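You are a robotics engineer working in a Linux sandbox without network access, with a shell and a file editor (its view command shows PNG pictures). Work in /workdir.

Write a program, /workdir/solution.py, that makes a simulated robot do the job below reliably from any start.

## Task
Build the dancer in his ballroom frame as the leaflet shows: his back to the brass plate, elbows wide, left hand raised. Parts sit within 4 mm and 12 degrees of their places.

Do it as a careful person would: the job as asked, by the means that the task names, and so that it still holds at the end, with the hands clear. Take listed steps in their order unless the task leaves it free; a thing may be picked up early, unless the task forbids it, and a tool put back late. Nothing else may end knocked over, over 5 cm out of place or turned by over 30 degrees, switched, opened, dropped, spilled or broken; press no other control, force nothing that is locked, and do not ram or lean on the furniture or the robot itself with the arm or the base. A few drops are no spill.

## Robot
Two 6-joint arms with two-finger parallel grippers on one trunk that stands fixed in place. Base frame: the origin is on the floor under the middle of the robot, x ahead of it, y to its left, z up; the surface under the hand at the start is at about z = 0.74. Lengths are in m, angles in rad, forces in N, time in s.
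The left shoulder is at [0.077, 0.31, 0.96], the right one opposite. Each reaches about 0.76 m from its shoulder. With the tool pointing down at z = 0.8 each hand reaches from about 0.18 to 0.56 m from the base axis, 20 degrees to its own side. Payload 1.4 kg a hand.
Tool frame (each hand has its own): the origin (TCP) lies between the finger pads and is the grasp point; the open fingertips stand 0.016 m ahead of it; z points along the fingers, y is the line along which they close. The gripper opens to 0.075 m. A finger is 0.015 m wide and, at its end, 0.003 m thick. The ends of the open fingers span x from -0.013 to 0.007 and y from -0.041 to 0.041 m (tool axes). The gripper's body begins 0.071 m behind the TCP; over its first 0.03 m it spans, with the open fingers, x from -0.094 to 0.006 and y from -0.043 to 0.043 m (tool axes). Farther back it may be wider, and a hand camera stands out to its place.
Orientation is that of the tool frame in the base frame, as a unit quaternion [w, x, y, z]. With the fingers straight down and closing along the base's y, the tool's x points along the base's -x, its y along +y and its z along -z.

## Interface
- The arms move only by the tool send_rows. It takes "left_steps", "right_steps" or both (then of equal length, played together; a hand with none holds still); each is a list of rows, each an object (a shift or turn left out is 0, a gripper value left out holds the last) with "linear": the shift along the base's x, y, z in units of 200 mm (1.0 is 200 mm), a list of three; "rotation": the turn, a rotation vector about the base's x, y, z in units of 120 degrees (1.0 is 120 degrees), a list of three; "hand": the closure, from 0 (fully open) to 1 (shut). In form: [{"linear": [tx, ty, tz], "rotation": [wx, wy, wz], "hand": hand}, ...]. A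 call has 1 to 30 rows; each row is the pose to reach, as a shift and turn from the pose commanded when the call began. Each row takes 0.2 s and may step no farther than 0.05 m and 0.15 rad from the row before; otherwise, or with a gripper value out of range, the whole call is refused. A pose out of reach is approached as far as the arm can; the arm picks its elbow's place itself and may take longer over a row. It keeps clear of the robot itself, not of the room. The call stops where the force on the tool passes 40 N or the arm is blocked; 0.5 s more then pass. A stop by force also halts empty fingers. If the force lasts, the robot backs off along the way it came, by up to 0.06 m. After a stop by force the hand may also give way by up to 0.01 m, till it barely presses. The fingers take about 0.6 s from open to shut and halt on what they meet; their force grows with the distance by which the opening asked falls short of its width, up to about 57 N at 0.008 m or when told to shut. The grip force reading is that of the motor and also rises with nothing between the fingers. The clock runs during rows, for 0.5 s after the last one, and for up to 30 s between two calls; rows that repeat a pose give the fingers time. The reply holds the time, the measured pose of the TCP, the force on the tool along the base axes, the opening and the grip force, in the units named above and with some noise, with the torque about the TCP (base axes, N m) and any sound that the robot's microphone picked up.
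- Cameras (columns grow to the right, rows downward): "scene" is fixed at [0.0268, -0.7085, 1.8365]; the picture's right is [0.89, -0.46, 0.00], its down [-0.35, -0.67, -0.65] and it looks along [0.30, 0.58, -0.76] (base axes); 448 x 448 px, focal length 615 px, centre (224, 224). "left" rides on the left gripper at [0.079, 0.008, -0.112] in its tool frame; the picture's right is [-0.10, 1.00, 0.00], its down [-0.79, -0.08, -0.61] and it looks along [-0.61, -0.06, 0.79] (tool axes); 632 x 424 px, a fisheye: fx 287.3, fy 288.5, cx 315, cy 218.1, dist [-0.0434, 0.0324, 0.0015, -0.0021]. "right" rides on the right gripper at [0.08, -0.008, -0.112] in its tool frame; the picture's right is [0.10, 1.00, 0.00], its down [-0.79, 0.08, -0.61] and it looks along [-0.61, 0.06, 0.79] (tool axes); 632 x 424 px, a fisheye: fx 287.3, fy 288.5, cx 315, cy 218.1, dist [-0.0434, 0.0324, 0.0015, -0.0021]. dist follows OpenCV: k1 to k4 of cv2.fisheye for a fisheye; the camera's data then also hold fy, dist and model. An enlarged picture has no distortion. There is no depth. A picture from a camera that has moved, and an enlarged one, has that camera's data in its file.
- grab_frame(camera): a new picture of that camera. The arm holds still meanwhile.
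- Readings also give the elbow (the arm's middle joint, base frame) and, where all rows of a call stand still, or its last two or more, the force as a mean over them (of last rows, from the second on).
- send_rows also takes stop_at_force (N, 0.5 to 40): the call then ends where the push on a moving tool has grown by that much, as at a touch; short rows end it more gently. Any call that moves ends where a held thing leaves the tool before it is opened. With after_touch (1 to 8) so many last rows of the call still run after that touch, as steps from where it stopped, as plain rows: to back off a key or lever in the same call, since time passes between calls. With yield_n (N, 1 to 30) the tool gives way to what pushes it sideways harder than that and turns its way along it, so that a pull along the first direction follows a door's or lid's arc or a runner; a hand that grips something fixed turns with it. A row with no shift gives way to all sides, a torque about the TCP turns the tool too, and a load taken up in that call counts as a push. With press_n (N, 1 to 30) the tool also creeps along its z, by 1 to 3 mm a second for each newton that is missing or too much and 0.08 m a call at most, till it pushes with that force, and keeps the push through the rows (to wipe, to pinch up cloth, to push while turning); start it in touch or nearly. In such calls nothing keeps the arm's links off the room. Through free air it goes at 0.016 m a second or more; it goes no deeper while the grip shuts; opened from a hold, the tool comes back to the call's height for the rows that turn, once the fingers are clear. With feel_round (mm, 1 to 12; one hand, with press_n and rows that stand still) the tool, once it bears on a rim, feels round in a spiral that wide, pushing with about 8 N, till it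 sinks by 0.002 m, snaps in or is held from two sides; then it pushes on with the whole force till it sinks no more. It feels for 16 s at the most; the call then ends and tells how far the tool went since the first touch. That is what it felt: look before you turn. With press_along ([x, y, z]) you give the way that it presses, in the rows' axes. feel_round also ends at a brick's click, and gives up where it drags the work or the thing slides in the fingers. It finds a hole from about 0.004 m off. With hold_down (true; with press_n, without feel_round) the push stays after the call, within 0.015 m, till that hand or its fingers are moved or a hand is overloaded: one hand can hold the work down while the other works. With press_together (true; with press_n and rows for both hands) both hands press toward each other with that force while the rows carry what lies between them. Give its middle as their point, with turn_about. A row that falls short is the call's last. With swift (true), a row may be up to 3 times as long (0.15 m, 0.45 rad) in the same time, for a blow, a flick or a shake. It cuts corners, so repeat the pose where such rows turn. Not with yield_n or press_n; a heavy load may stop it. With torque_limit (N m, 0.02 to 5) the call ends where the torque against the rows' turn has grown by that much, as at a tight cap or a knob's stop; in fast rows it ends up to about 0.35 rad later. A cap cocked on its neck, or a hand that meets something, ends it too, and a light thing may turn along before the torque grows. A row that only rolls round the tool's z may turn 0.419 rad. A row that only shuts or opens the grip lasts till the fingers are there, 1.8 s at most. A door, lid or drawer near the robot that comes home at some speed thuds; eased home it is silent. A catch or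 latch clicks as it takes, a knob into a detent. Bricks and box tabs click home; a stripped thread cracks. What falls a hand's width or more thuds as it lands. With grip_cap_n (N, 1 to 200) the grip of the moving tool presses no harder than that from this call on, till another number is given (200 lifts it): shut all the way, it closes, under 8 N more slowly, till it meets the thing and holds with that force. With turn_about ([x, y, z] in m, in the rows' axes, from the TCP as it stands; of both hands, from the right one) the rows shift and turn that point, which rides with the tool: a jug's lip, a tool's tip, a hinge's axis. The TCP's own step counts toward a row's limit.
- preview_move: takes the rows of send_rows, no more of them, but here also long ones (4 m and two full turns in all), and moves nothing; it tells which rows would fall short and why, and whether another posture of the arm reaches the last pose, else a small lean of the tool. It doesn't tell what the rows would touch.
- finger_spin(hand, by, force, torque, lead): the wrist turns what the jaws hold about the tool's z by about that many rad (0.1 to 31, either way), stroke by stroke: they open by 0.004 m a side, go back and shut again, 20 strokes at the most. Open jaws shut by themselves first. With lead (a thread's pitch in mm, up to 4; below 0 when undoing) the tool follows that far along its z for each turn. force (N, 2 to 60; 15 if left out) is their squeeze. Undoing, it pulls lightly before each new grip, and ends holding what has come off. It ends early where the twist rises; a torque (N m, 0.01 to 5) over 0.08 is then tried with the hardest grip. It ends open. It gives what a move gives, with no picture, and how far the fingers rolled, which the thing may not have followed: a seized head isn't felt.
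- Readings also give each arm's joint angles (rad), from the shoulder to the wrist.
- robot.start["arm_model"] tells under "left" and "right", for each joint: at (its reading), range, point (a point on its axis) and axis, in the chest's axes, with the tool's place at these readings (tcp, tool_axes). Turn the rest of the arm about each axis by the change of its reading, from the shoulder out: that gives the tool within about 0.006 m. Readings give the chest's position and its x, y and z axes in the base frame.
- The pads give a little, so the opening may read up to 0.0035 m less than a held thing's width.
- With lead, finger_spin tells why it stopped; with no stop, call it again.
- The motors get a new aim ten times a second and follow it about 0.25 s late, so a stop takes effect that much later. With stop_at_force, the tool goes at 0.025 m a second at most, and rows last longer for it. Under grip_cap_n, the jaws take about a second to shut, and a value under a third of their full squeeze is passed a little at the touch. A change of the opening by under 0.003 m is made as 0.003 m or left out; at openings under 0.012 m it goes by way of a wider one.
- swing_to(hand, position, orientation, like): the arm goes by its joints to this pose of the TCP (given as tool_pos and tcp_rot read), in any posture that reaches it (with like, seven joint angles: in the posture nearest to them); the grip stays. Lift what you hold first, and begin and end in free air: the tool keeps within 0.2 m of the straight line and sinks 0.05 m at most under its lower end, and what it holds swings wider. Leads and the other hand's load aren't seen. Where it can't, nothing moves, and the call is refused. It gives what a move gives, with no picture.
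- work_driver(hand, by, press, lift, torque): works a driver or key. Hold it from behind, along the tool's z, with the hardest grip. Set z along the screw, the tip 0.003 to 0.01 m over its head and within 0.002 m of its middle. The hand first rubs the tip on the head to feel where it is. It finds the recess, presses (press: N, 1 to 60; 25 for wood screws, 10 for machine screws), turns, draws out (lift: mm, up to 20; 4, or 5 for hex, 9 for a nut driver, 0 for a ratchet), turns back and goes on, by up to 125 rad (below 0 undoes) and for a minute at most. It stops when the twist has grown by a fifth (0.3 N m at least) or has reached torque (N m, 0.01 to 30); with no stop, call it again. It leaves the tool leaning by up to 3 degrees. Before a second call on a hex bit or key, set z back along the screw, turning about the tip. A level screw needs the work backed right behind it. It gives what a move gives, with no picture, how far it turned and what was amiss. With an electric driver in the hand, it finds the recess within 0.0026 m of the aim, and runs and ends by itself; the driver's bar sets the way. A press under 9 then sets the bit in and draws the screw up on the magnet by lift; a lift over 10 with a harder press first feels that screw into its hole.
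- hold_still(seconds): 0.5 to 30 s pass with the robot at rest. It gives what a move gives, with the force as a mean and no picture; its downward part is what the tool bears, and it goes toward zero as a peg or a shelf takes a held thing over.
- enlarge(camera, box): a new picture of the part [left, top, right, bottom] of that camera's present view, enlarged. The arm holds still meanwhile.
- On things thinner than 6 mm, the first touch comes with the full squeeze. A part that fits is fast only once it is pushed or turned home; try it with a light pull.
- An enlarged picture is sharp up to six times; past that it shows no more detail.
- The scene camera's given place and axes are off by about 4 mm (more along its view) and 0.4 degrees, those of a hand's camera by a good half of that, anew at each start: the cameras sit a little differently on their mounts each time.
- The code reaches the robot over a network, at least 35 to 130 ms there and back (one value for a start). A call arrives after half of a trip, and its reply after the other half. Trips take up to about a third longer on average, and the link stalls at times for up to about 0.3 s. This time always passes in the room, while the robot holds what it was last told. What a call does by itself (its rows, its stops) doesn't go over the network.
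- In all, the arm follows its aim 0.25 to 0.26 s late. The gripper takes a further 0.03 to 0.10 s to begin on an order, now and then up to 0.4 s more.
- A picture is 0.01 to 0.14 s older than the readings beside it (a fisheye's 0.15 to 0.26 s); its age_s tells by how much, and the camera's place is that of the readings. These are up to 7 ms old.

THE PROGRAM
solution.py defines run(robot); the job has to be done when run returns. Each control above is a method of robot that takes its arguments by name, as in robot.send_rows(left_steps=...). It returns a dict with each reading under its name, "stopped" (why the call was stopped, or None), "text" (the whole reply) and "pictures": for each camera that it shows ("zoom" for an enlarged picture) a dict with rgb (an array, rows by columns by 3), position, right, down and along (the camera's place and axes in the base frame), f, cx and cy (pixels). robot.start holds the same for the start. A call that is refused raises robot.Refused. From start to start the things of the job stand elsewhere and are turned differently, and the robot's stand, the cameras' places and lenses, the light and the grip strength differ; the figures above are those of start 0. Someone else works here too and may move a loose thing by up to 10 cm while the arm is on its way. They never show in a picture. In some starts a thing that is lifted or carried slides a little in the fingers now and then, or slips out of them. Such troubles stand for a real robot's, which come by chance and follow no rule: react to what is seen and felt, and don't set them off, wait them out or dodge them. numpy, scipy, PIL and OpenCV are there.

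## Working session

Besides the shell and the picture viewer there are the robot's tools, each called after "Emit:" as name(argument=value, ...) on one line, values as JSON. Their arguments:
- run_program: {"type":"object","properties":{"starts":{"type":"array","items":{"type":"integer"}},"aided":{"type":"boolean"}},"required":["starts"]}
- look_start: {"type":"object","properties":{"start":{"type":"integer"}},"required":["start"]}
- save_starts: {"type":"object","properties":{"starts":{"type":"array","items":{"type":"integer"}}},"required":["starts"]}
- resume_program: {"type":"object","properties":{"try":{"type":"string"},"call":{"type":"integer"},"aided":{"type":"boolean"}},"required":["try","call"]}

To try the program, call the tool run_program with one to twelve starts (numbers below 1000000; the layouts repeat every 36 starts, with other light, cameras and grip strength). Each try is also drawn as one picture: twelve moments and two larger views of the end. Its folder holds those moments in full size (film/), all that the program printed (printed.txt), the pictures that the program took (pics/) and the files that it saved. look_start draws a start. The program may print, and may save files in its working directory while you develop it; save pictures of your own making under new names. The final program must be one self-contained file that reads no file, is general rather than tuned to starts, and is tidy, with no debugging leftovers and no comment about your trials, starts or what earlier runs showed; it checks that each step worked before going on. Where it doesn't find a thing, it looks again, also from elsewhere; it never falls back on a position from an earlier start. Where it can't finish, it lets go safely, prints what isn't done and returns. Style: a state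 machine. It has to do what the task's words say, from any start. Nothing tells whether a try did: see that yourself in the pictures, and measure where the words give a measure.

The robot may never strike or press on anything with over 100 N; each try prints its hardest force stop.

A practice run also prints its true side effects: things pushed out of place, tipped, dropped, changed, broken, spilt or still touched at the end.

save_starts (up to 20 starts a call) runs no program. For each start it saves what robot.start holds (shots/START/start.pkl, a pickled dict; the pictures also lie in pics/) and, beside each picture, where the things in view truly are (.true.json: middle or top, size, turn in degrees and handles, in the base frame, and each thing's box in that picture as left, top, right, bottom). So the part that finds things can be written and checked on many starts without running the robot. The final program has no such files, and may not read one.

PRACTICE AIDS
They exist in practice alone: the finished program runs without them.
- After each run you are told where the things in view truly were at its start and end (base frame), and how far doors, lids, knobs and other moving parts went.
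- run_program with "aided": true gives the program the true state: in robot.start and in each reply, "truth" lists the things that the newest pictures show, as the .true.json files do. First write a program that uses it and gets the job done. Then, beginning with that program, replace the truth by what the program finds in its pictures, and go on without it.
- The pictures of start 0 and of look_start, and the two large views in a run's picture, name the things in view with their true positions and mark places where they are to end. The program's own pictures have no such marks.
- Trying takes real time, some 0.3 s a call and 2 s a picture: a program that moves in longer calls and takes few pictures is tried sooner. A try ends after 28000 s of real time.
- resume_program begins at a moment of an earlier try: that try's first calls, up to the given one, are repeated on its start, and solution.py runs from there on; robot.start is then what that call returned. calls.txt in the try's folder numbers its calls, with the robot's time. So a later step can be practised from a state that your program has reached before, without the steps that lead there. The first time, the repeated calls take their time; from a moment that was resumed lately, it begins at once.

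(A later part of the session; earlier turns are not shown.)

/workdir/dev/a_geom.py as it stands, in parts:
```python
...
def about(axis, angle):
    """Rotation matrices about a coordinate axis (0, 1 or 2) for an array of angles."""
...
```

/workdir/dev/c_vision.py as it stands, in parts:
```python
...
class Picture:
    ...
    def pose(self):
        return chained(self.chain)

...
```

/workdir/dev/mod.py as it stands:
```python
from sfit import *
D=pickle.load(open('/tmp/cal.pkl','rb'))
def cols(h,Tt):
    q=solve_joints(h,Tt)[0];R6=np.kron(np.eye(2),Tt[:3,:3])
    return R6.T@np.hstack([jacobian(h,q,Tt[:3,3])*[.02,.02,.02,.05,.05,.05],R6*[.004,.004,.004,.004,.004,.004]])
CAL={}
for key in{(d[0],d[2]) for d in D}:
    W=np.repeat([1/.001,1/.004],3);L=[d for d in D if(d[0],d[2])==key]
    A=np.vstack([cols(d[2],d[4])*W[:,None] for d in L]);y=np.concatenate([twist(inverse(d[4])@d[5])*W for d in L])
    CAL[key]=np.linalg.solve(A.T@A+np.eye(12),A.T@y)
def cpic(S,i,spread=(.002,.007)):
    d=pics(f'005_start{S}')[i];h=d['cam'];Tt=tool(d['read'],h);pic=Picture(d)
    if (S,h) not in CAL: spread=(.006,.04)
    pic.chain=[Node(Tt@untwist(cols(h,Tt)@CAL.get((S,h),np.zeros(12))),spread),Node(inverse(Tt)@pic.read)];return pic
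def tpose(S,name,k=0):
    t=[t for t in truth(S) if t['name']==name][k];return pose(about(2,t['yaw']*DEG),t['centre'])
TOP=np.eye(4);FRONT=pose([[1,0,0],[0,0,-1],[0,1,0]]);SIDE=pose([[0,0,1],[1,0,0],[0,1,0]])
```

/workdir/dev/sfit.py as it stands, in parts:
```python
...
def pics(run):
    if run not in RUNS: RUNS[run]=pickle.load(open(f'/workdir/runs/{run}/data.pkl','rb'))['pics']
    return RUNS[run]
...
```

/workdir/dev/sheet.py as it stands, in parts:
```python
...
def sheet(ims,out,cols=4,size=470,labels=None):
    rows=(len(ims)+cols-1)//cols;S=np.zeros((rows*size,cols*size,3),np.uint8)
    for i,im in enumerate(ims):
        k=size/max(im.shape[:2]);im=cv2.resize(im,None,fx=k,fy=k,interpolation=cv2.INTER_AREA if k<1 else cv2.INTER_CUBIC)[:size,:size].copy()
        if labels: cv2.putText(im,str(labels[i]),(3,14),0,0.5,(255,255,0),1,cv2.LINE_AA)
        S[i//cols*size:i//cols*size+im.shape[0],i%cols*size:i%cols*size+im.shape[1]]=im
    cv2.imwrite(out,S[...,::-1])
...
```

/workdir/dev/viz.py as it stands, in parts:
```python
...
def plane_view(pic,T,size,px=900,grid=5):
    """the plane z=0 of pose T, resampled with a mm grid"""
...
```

View /tmp/a.png

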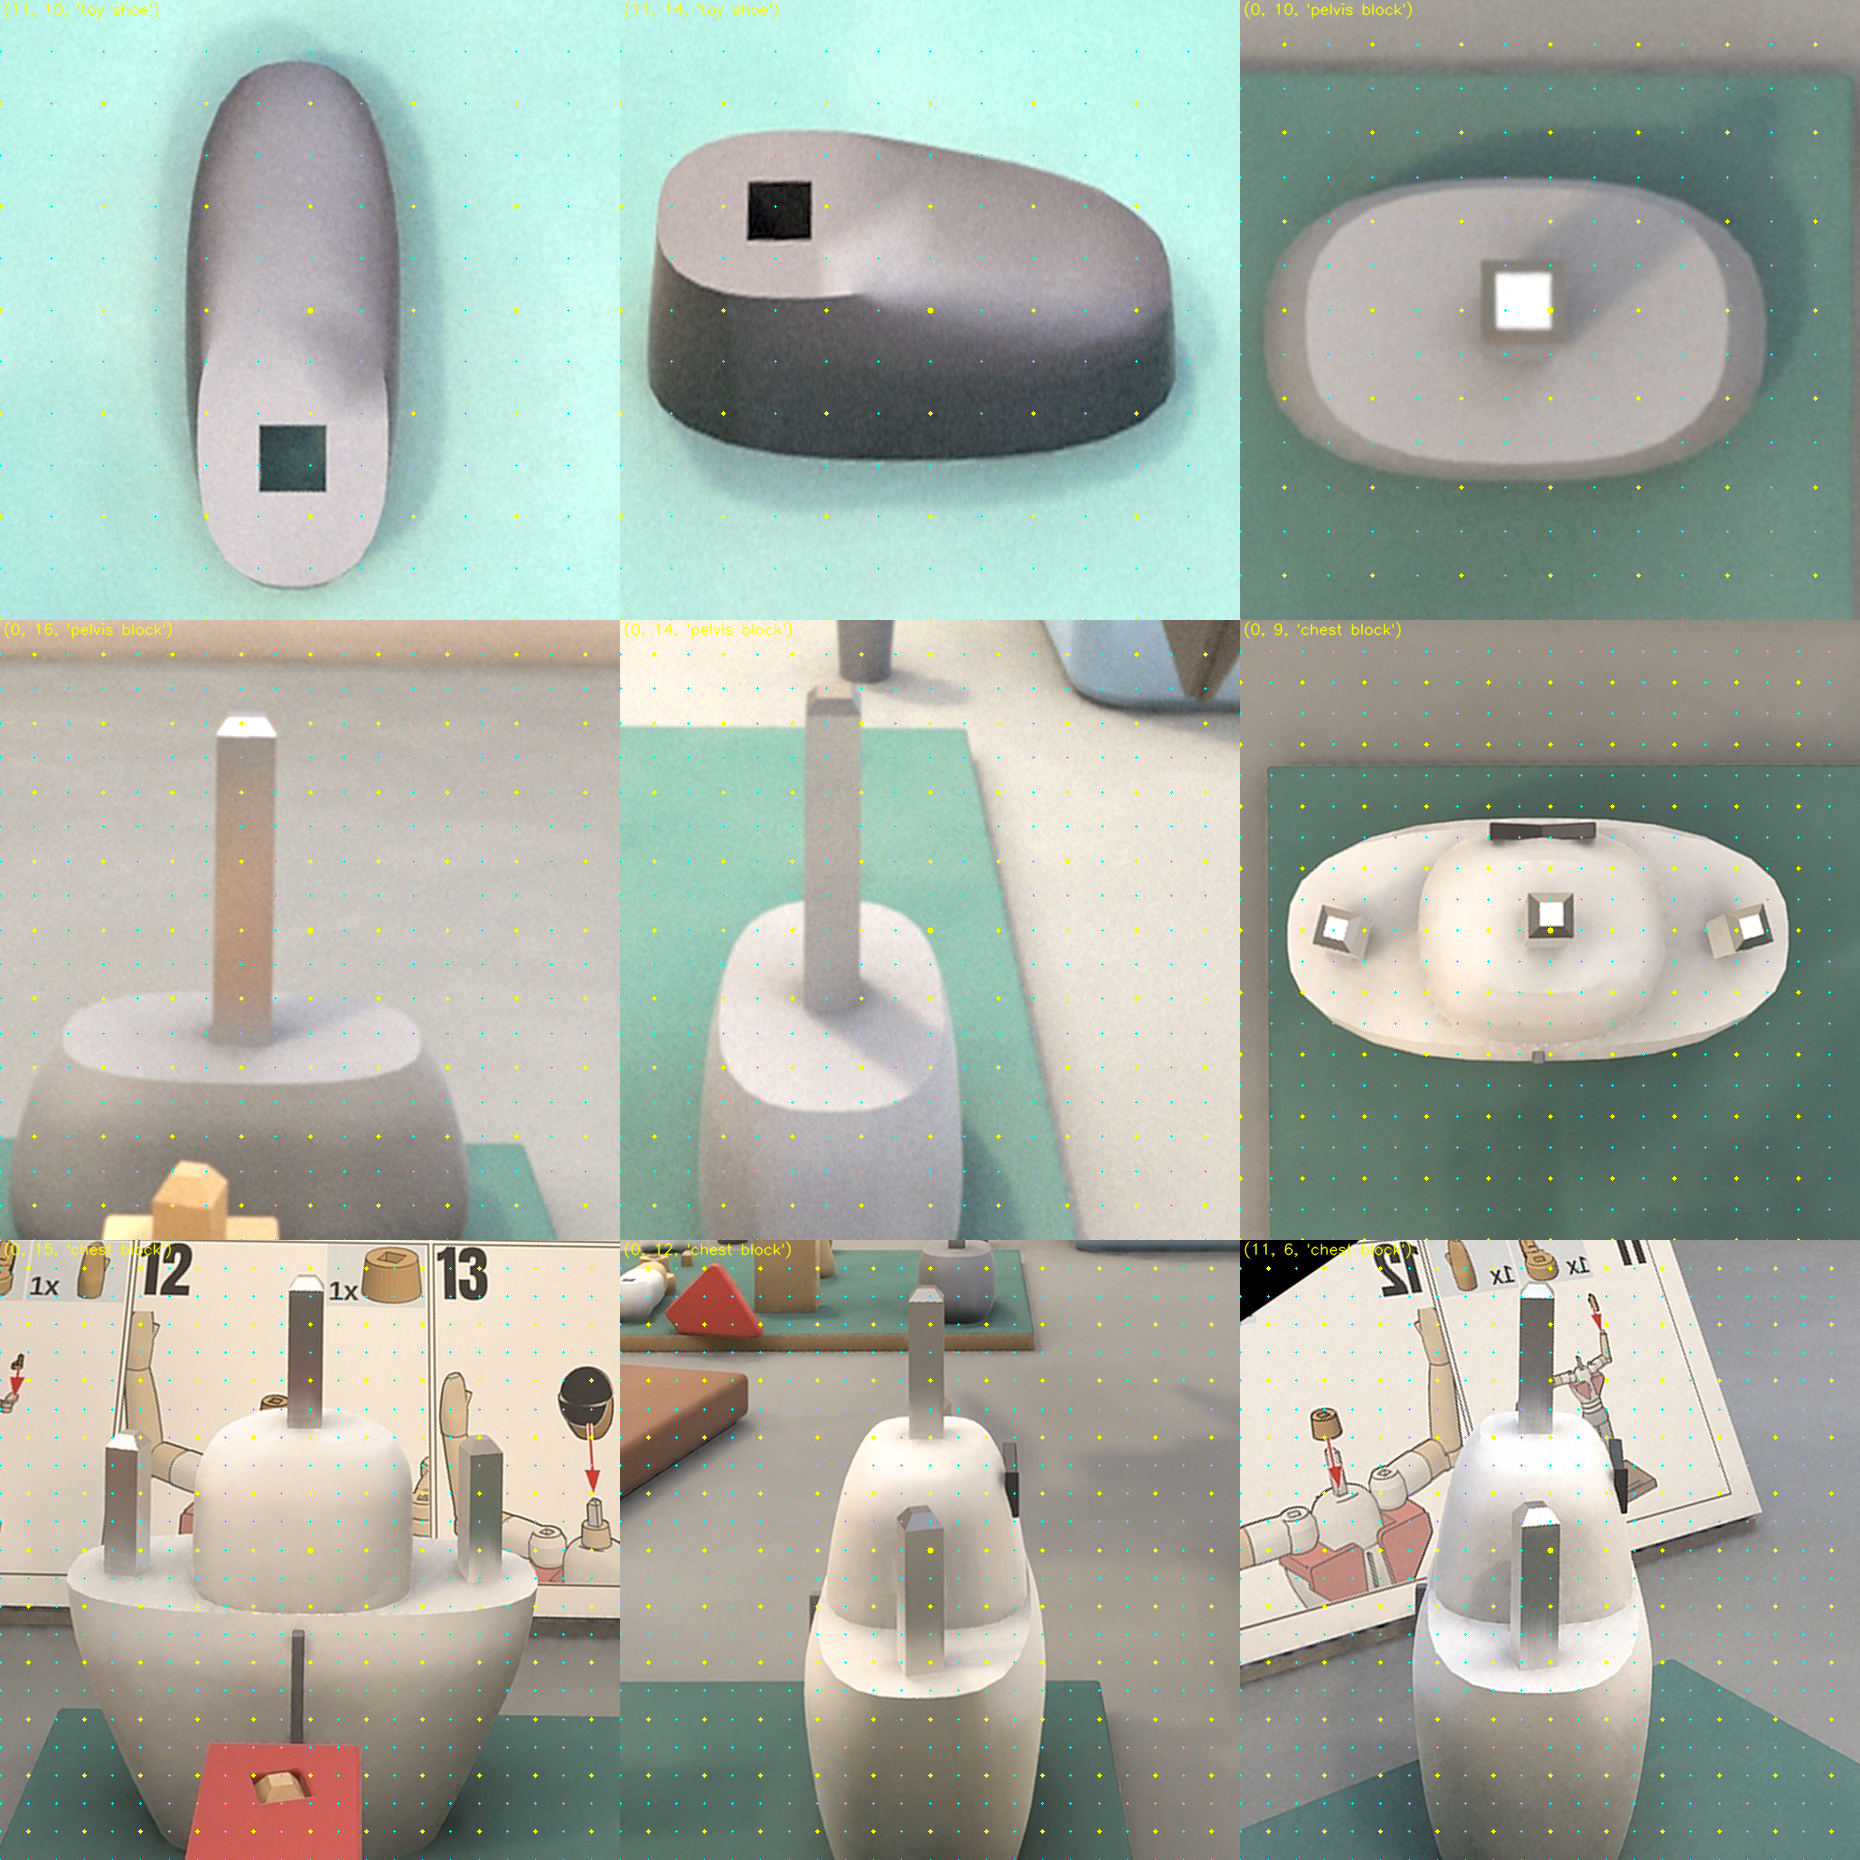

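View /tmp/b.png

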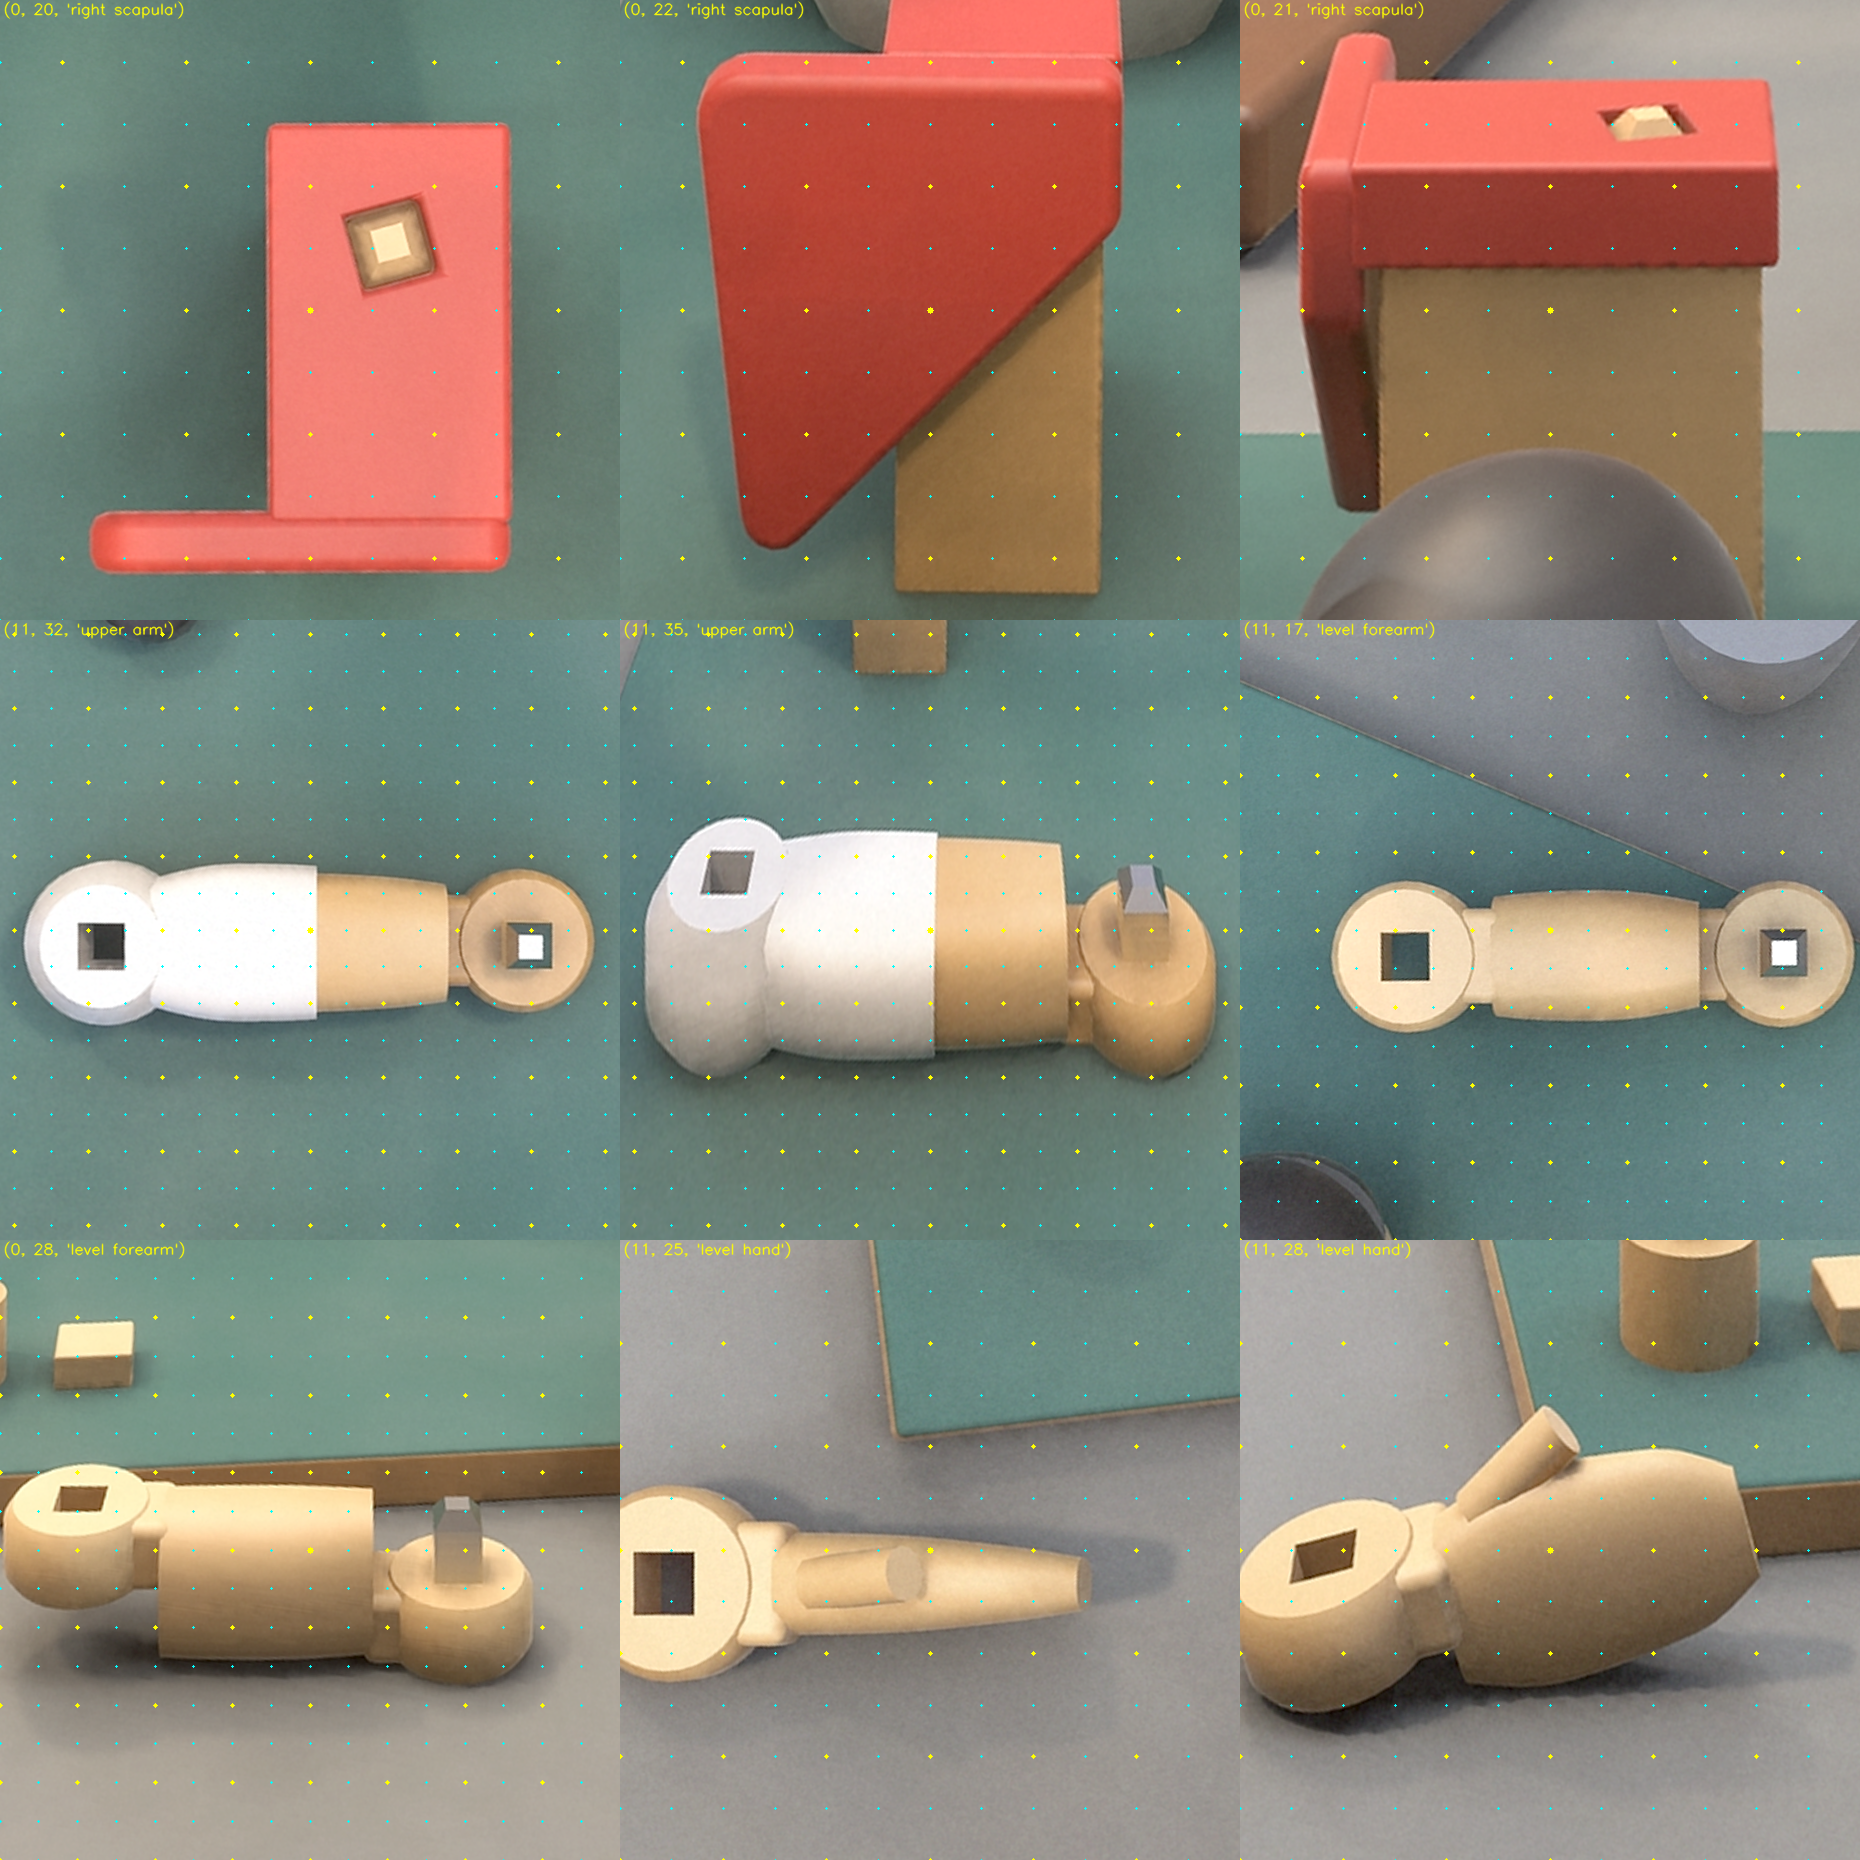

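```bash
cd /workdir/dev; cat > t1.py <<'EOF'
from mod import *
def face(S,i,c,sz,px=465):
    pic=cpic(S,i);d=pic.pose[:3,3]-c;az=np.arctan2(d[1],d[0]);return plane_view(pic,pose(about(2,az),c)@SIDE,sz,px)
def top(S,i,c,sz,px=465): return plane_view(cpic(S,i),pose(position=c),sz,px)
def std(S,i,n,M,sz,k=0): return plane_view(cpic(S,i),tpose(S,n,k)@M,sz,465)
ims=[std(0,17,'waist ring',TOP,60,1),face(0,18,[.277,-.161,.751],60),face(0,38,[.591,-.170,.77],80),face(0,42,[.547,-.228,.77],80),
top(0,33,[.457,-.082,.768],50),face(0,34,[.457,-.082,.768],50),face(0,36,[.457,-.082,.768],50),std(11,40,'raised forearm',FRONT,70),
std(11,39,'raised forearm',SIDE,70),std(11,36,'raised forearm',TOP,50),std(11,42,'raised hand',TOP,40),std(11,43,'raised hand',SIDE,50),std(11,44,'raised hand',FRONT,50),std(11,48,'neck ring',FRONT,30)]
P=pics('005_start17');print([(i,p['tag']) for i,p in enumerate(P)],[(i,p['tag']) for i,p in enumerate(pics('005_start12'))])
ims+=[p['rgb'] for p in P if 'chest' in p['tag'] and 'full' not in p['tag']]
sheet(ims,'/tmp/a.png',4,465,range(20))
EOF
time python3 t1.py
```

```text
[(0, 'raised forearm|180|86'), (1, 'raised forearm|180|86|full'), (2, 'chest block|180|75'), (3, 'chest block|180|75|full'), (4, 'raised forearm|290|45'), (5, 'chest block|185|30')] [(0, 'pelvis block|180|86'), (1, 'pelvis block|180|86|full'), (2, 'right scapula|180|86'), (3, 'right scapula|180|86|full'), (4, 'pelvis block|97|45'), (5, 'right scapula|216|30'), (6, 'pelvis block|187|20'), (7, 'right scapula|306|45'), (8, 'level forearm|180|86'), (9, 'level forearm|180|86|full'), (10, 'level forearm|117|45'), (11, 'level forearm|207|30')]
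real	0m1.171s
user	0m1.110s
sys	0m0.208s
```

View /tmp/a.png

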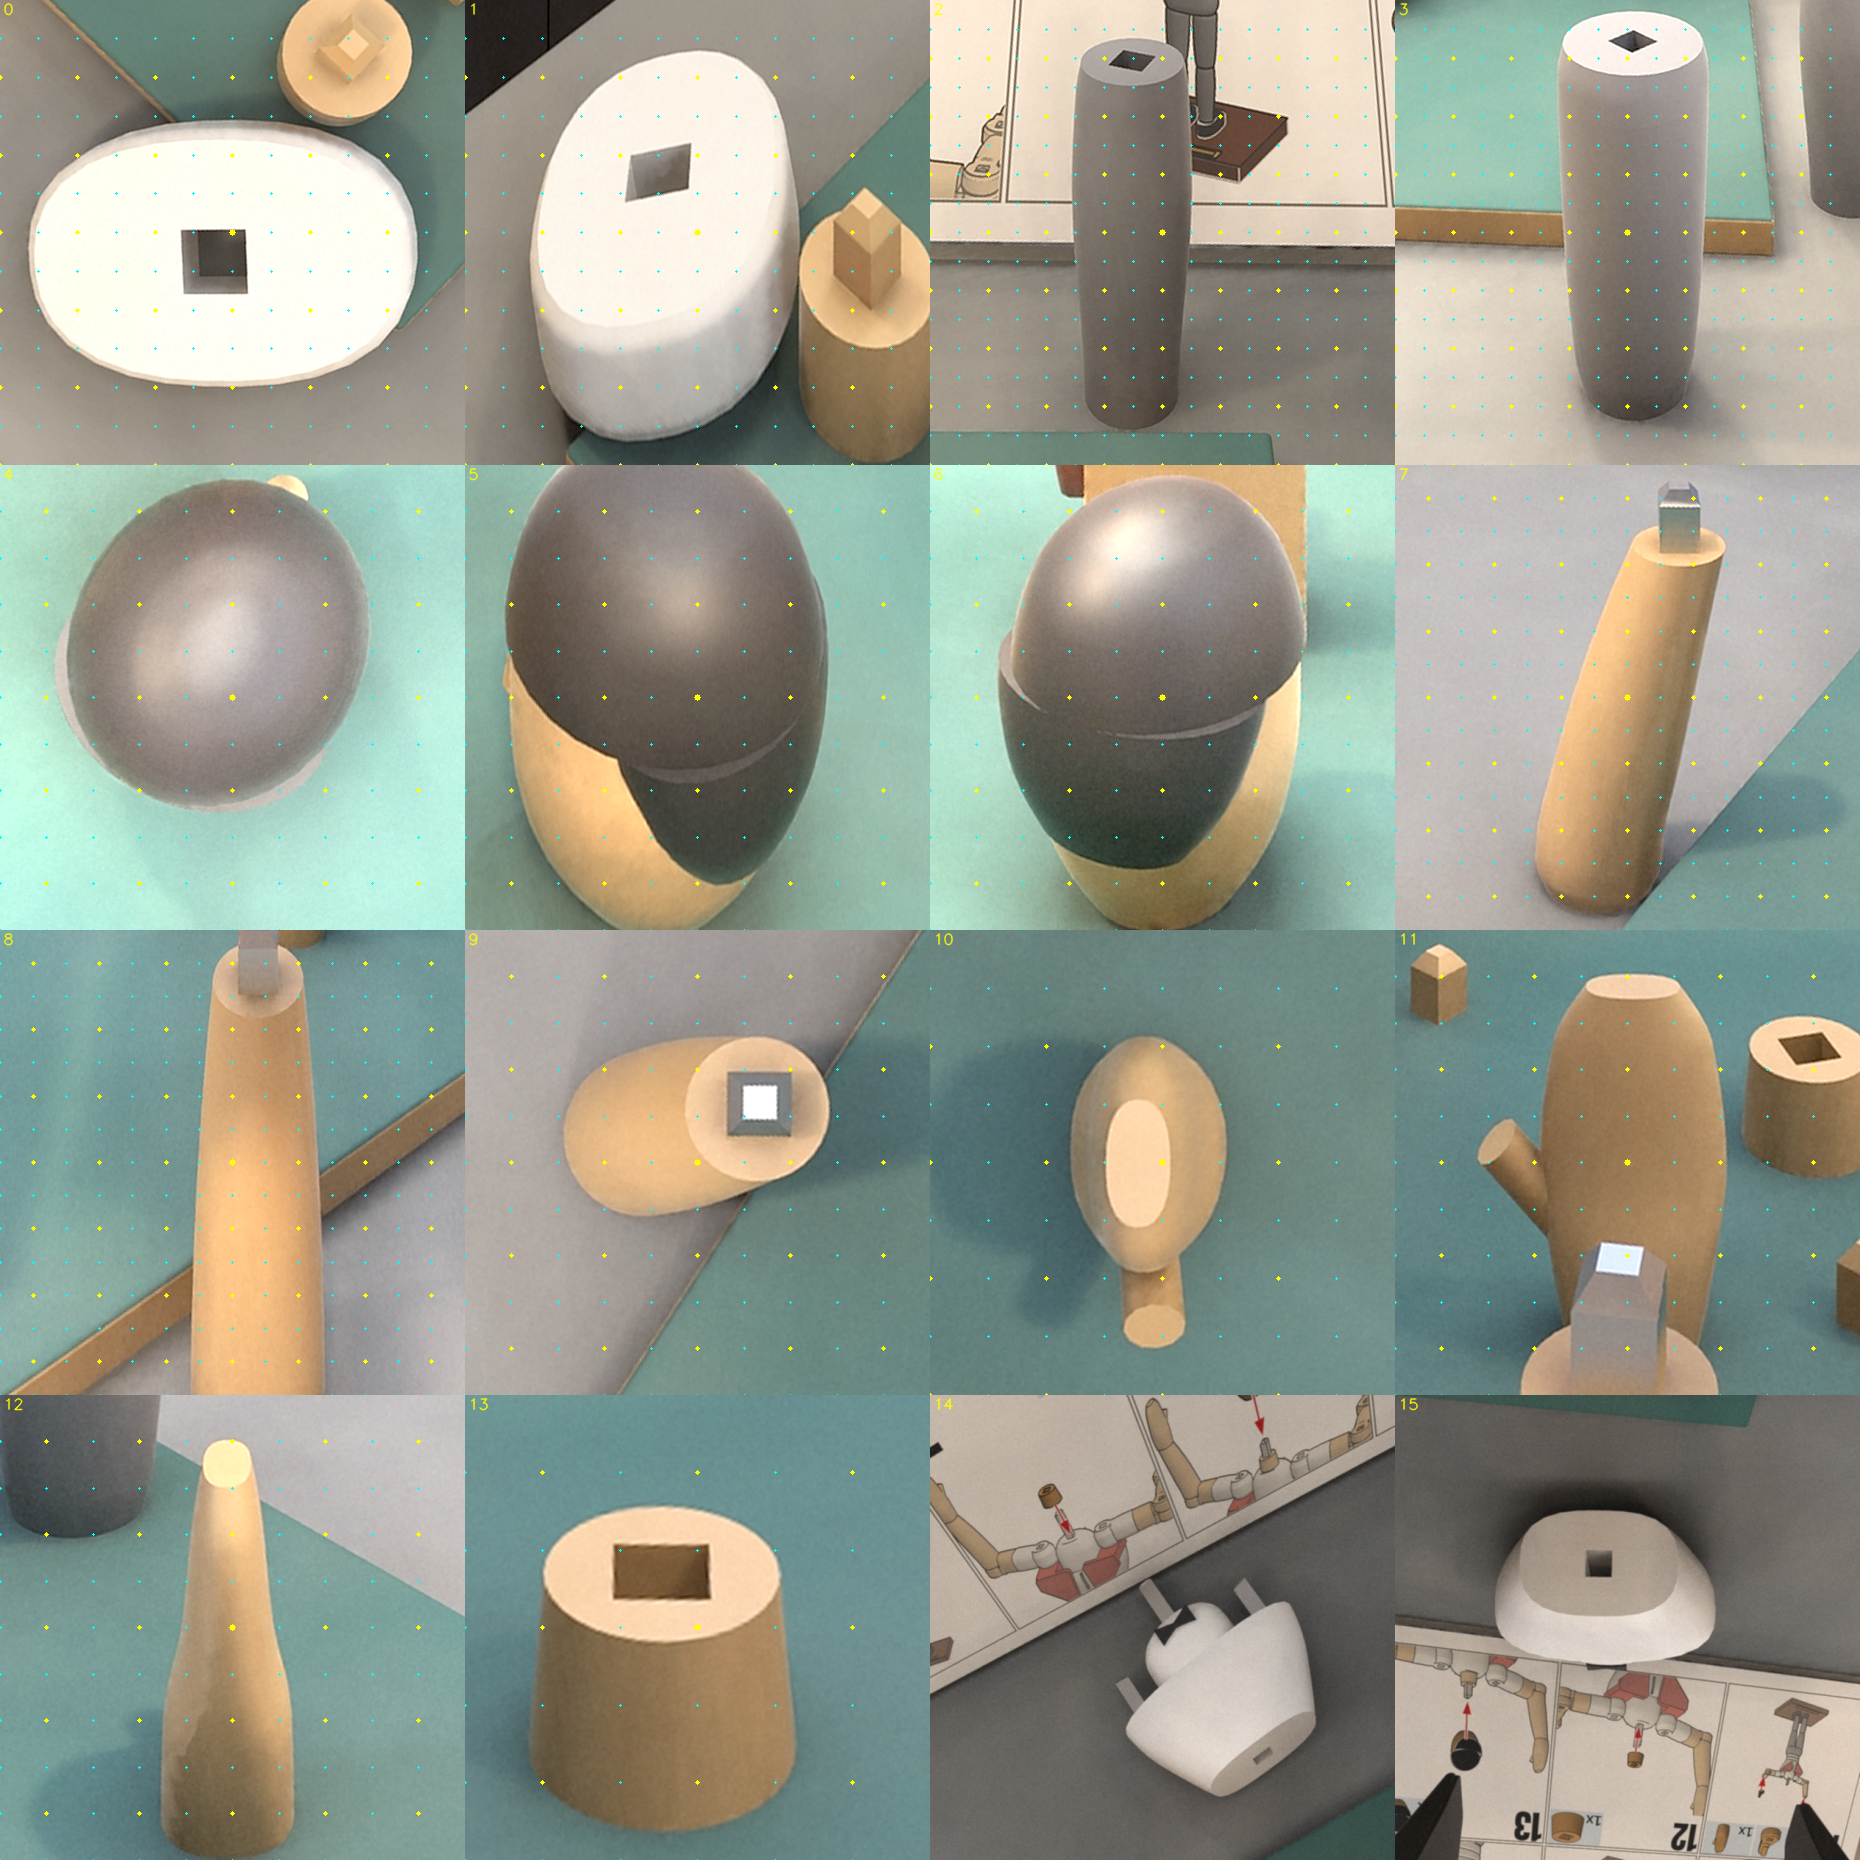

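```bash
cd /workdir; ls; ls dev runs; wc -l dev/*.py
```

```text
dev
pics
runs
shots
solution.py
start0
dev:
__pycache__
a_geom.py
b_shape.py
c_vision.py
ex.py
kin0.py
mod.py
sfit.py
sheet.py
t1.py
t2.py
tab.py
viz.py

runs:
002_start1
003_start0
004_start0
005_start0
005_start11
005_start12
005_start17
006_start12
  141 dev/a_geom.py
  190 dev/b_shape.py
  258 dev/c_vision.py
   77 dev/ex.py
   33 dev/kin0.py
   17 dev/mod.py
   53 dev/sfit.py
   11 dev/sheet.py
   11 dev/t1.py
   21 dev/t2.py
   15 dev/tab.py
   36 dev/viz.py
  863 total
```

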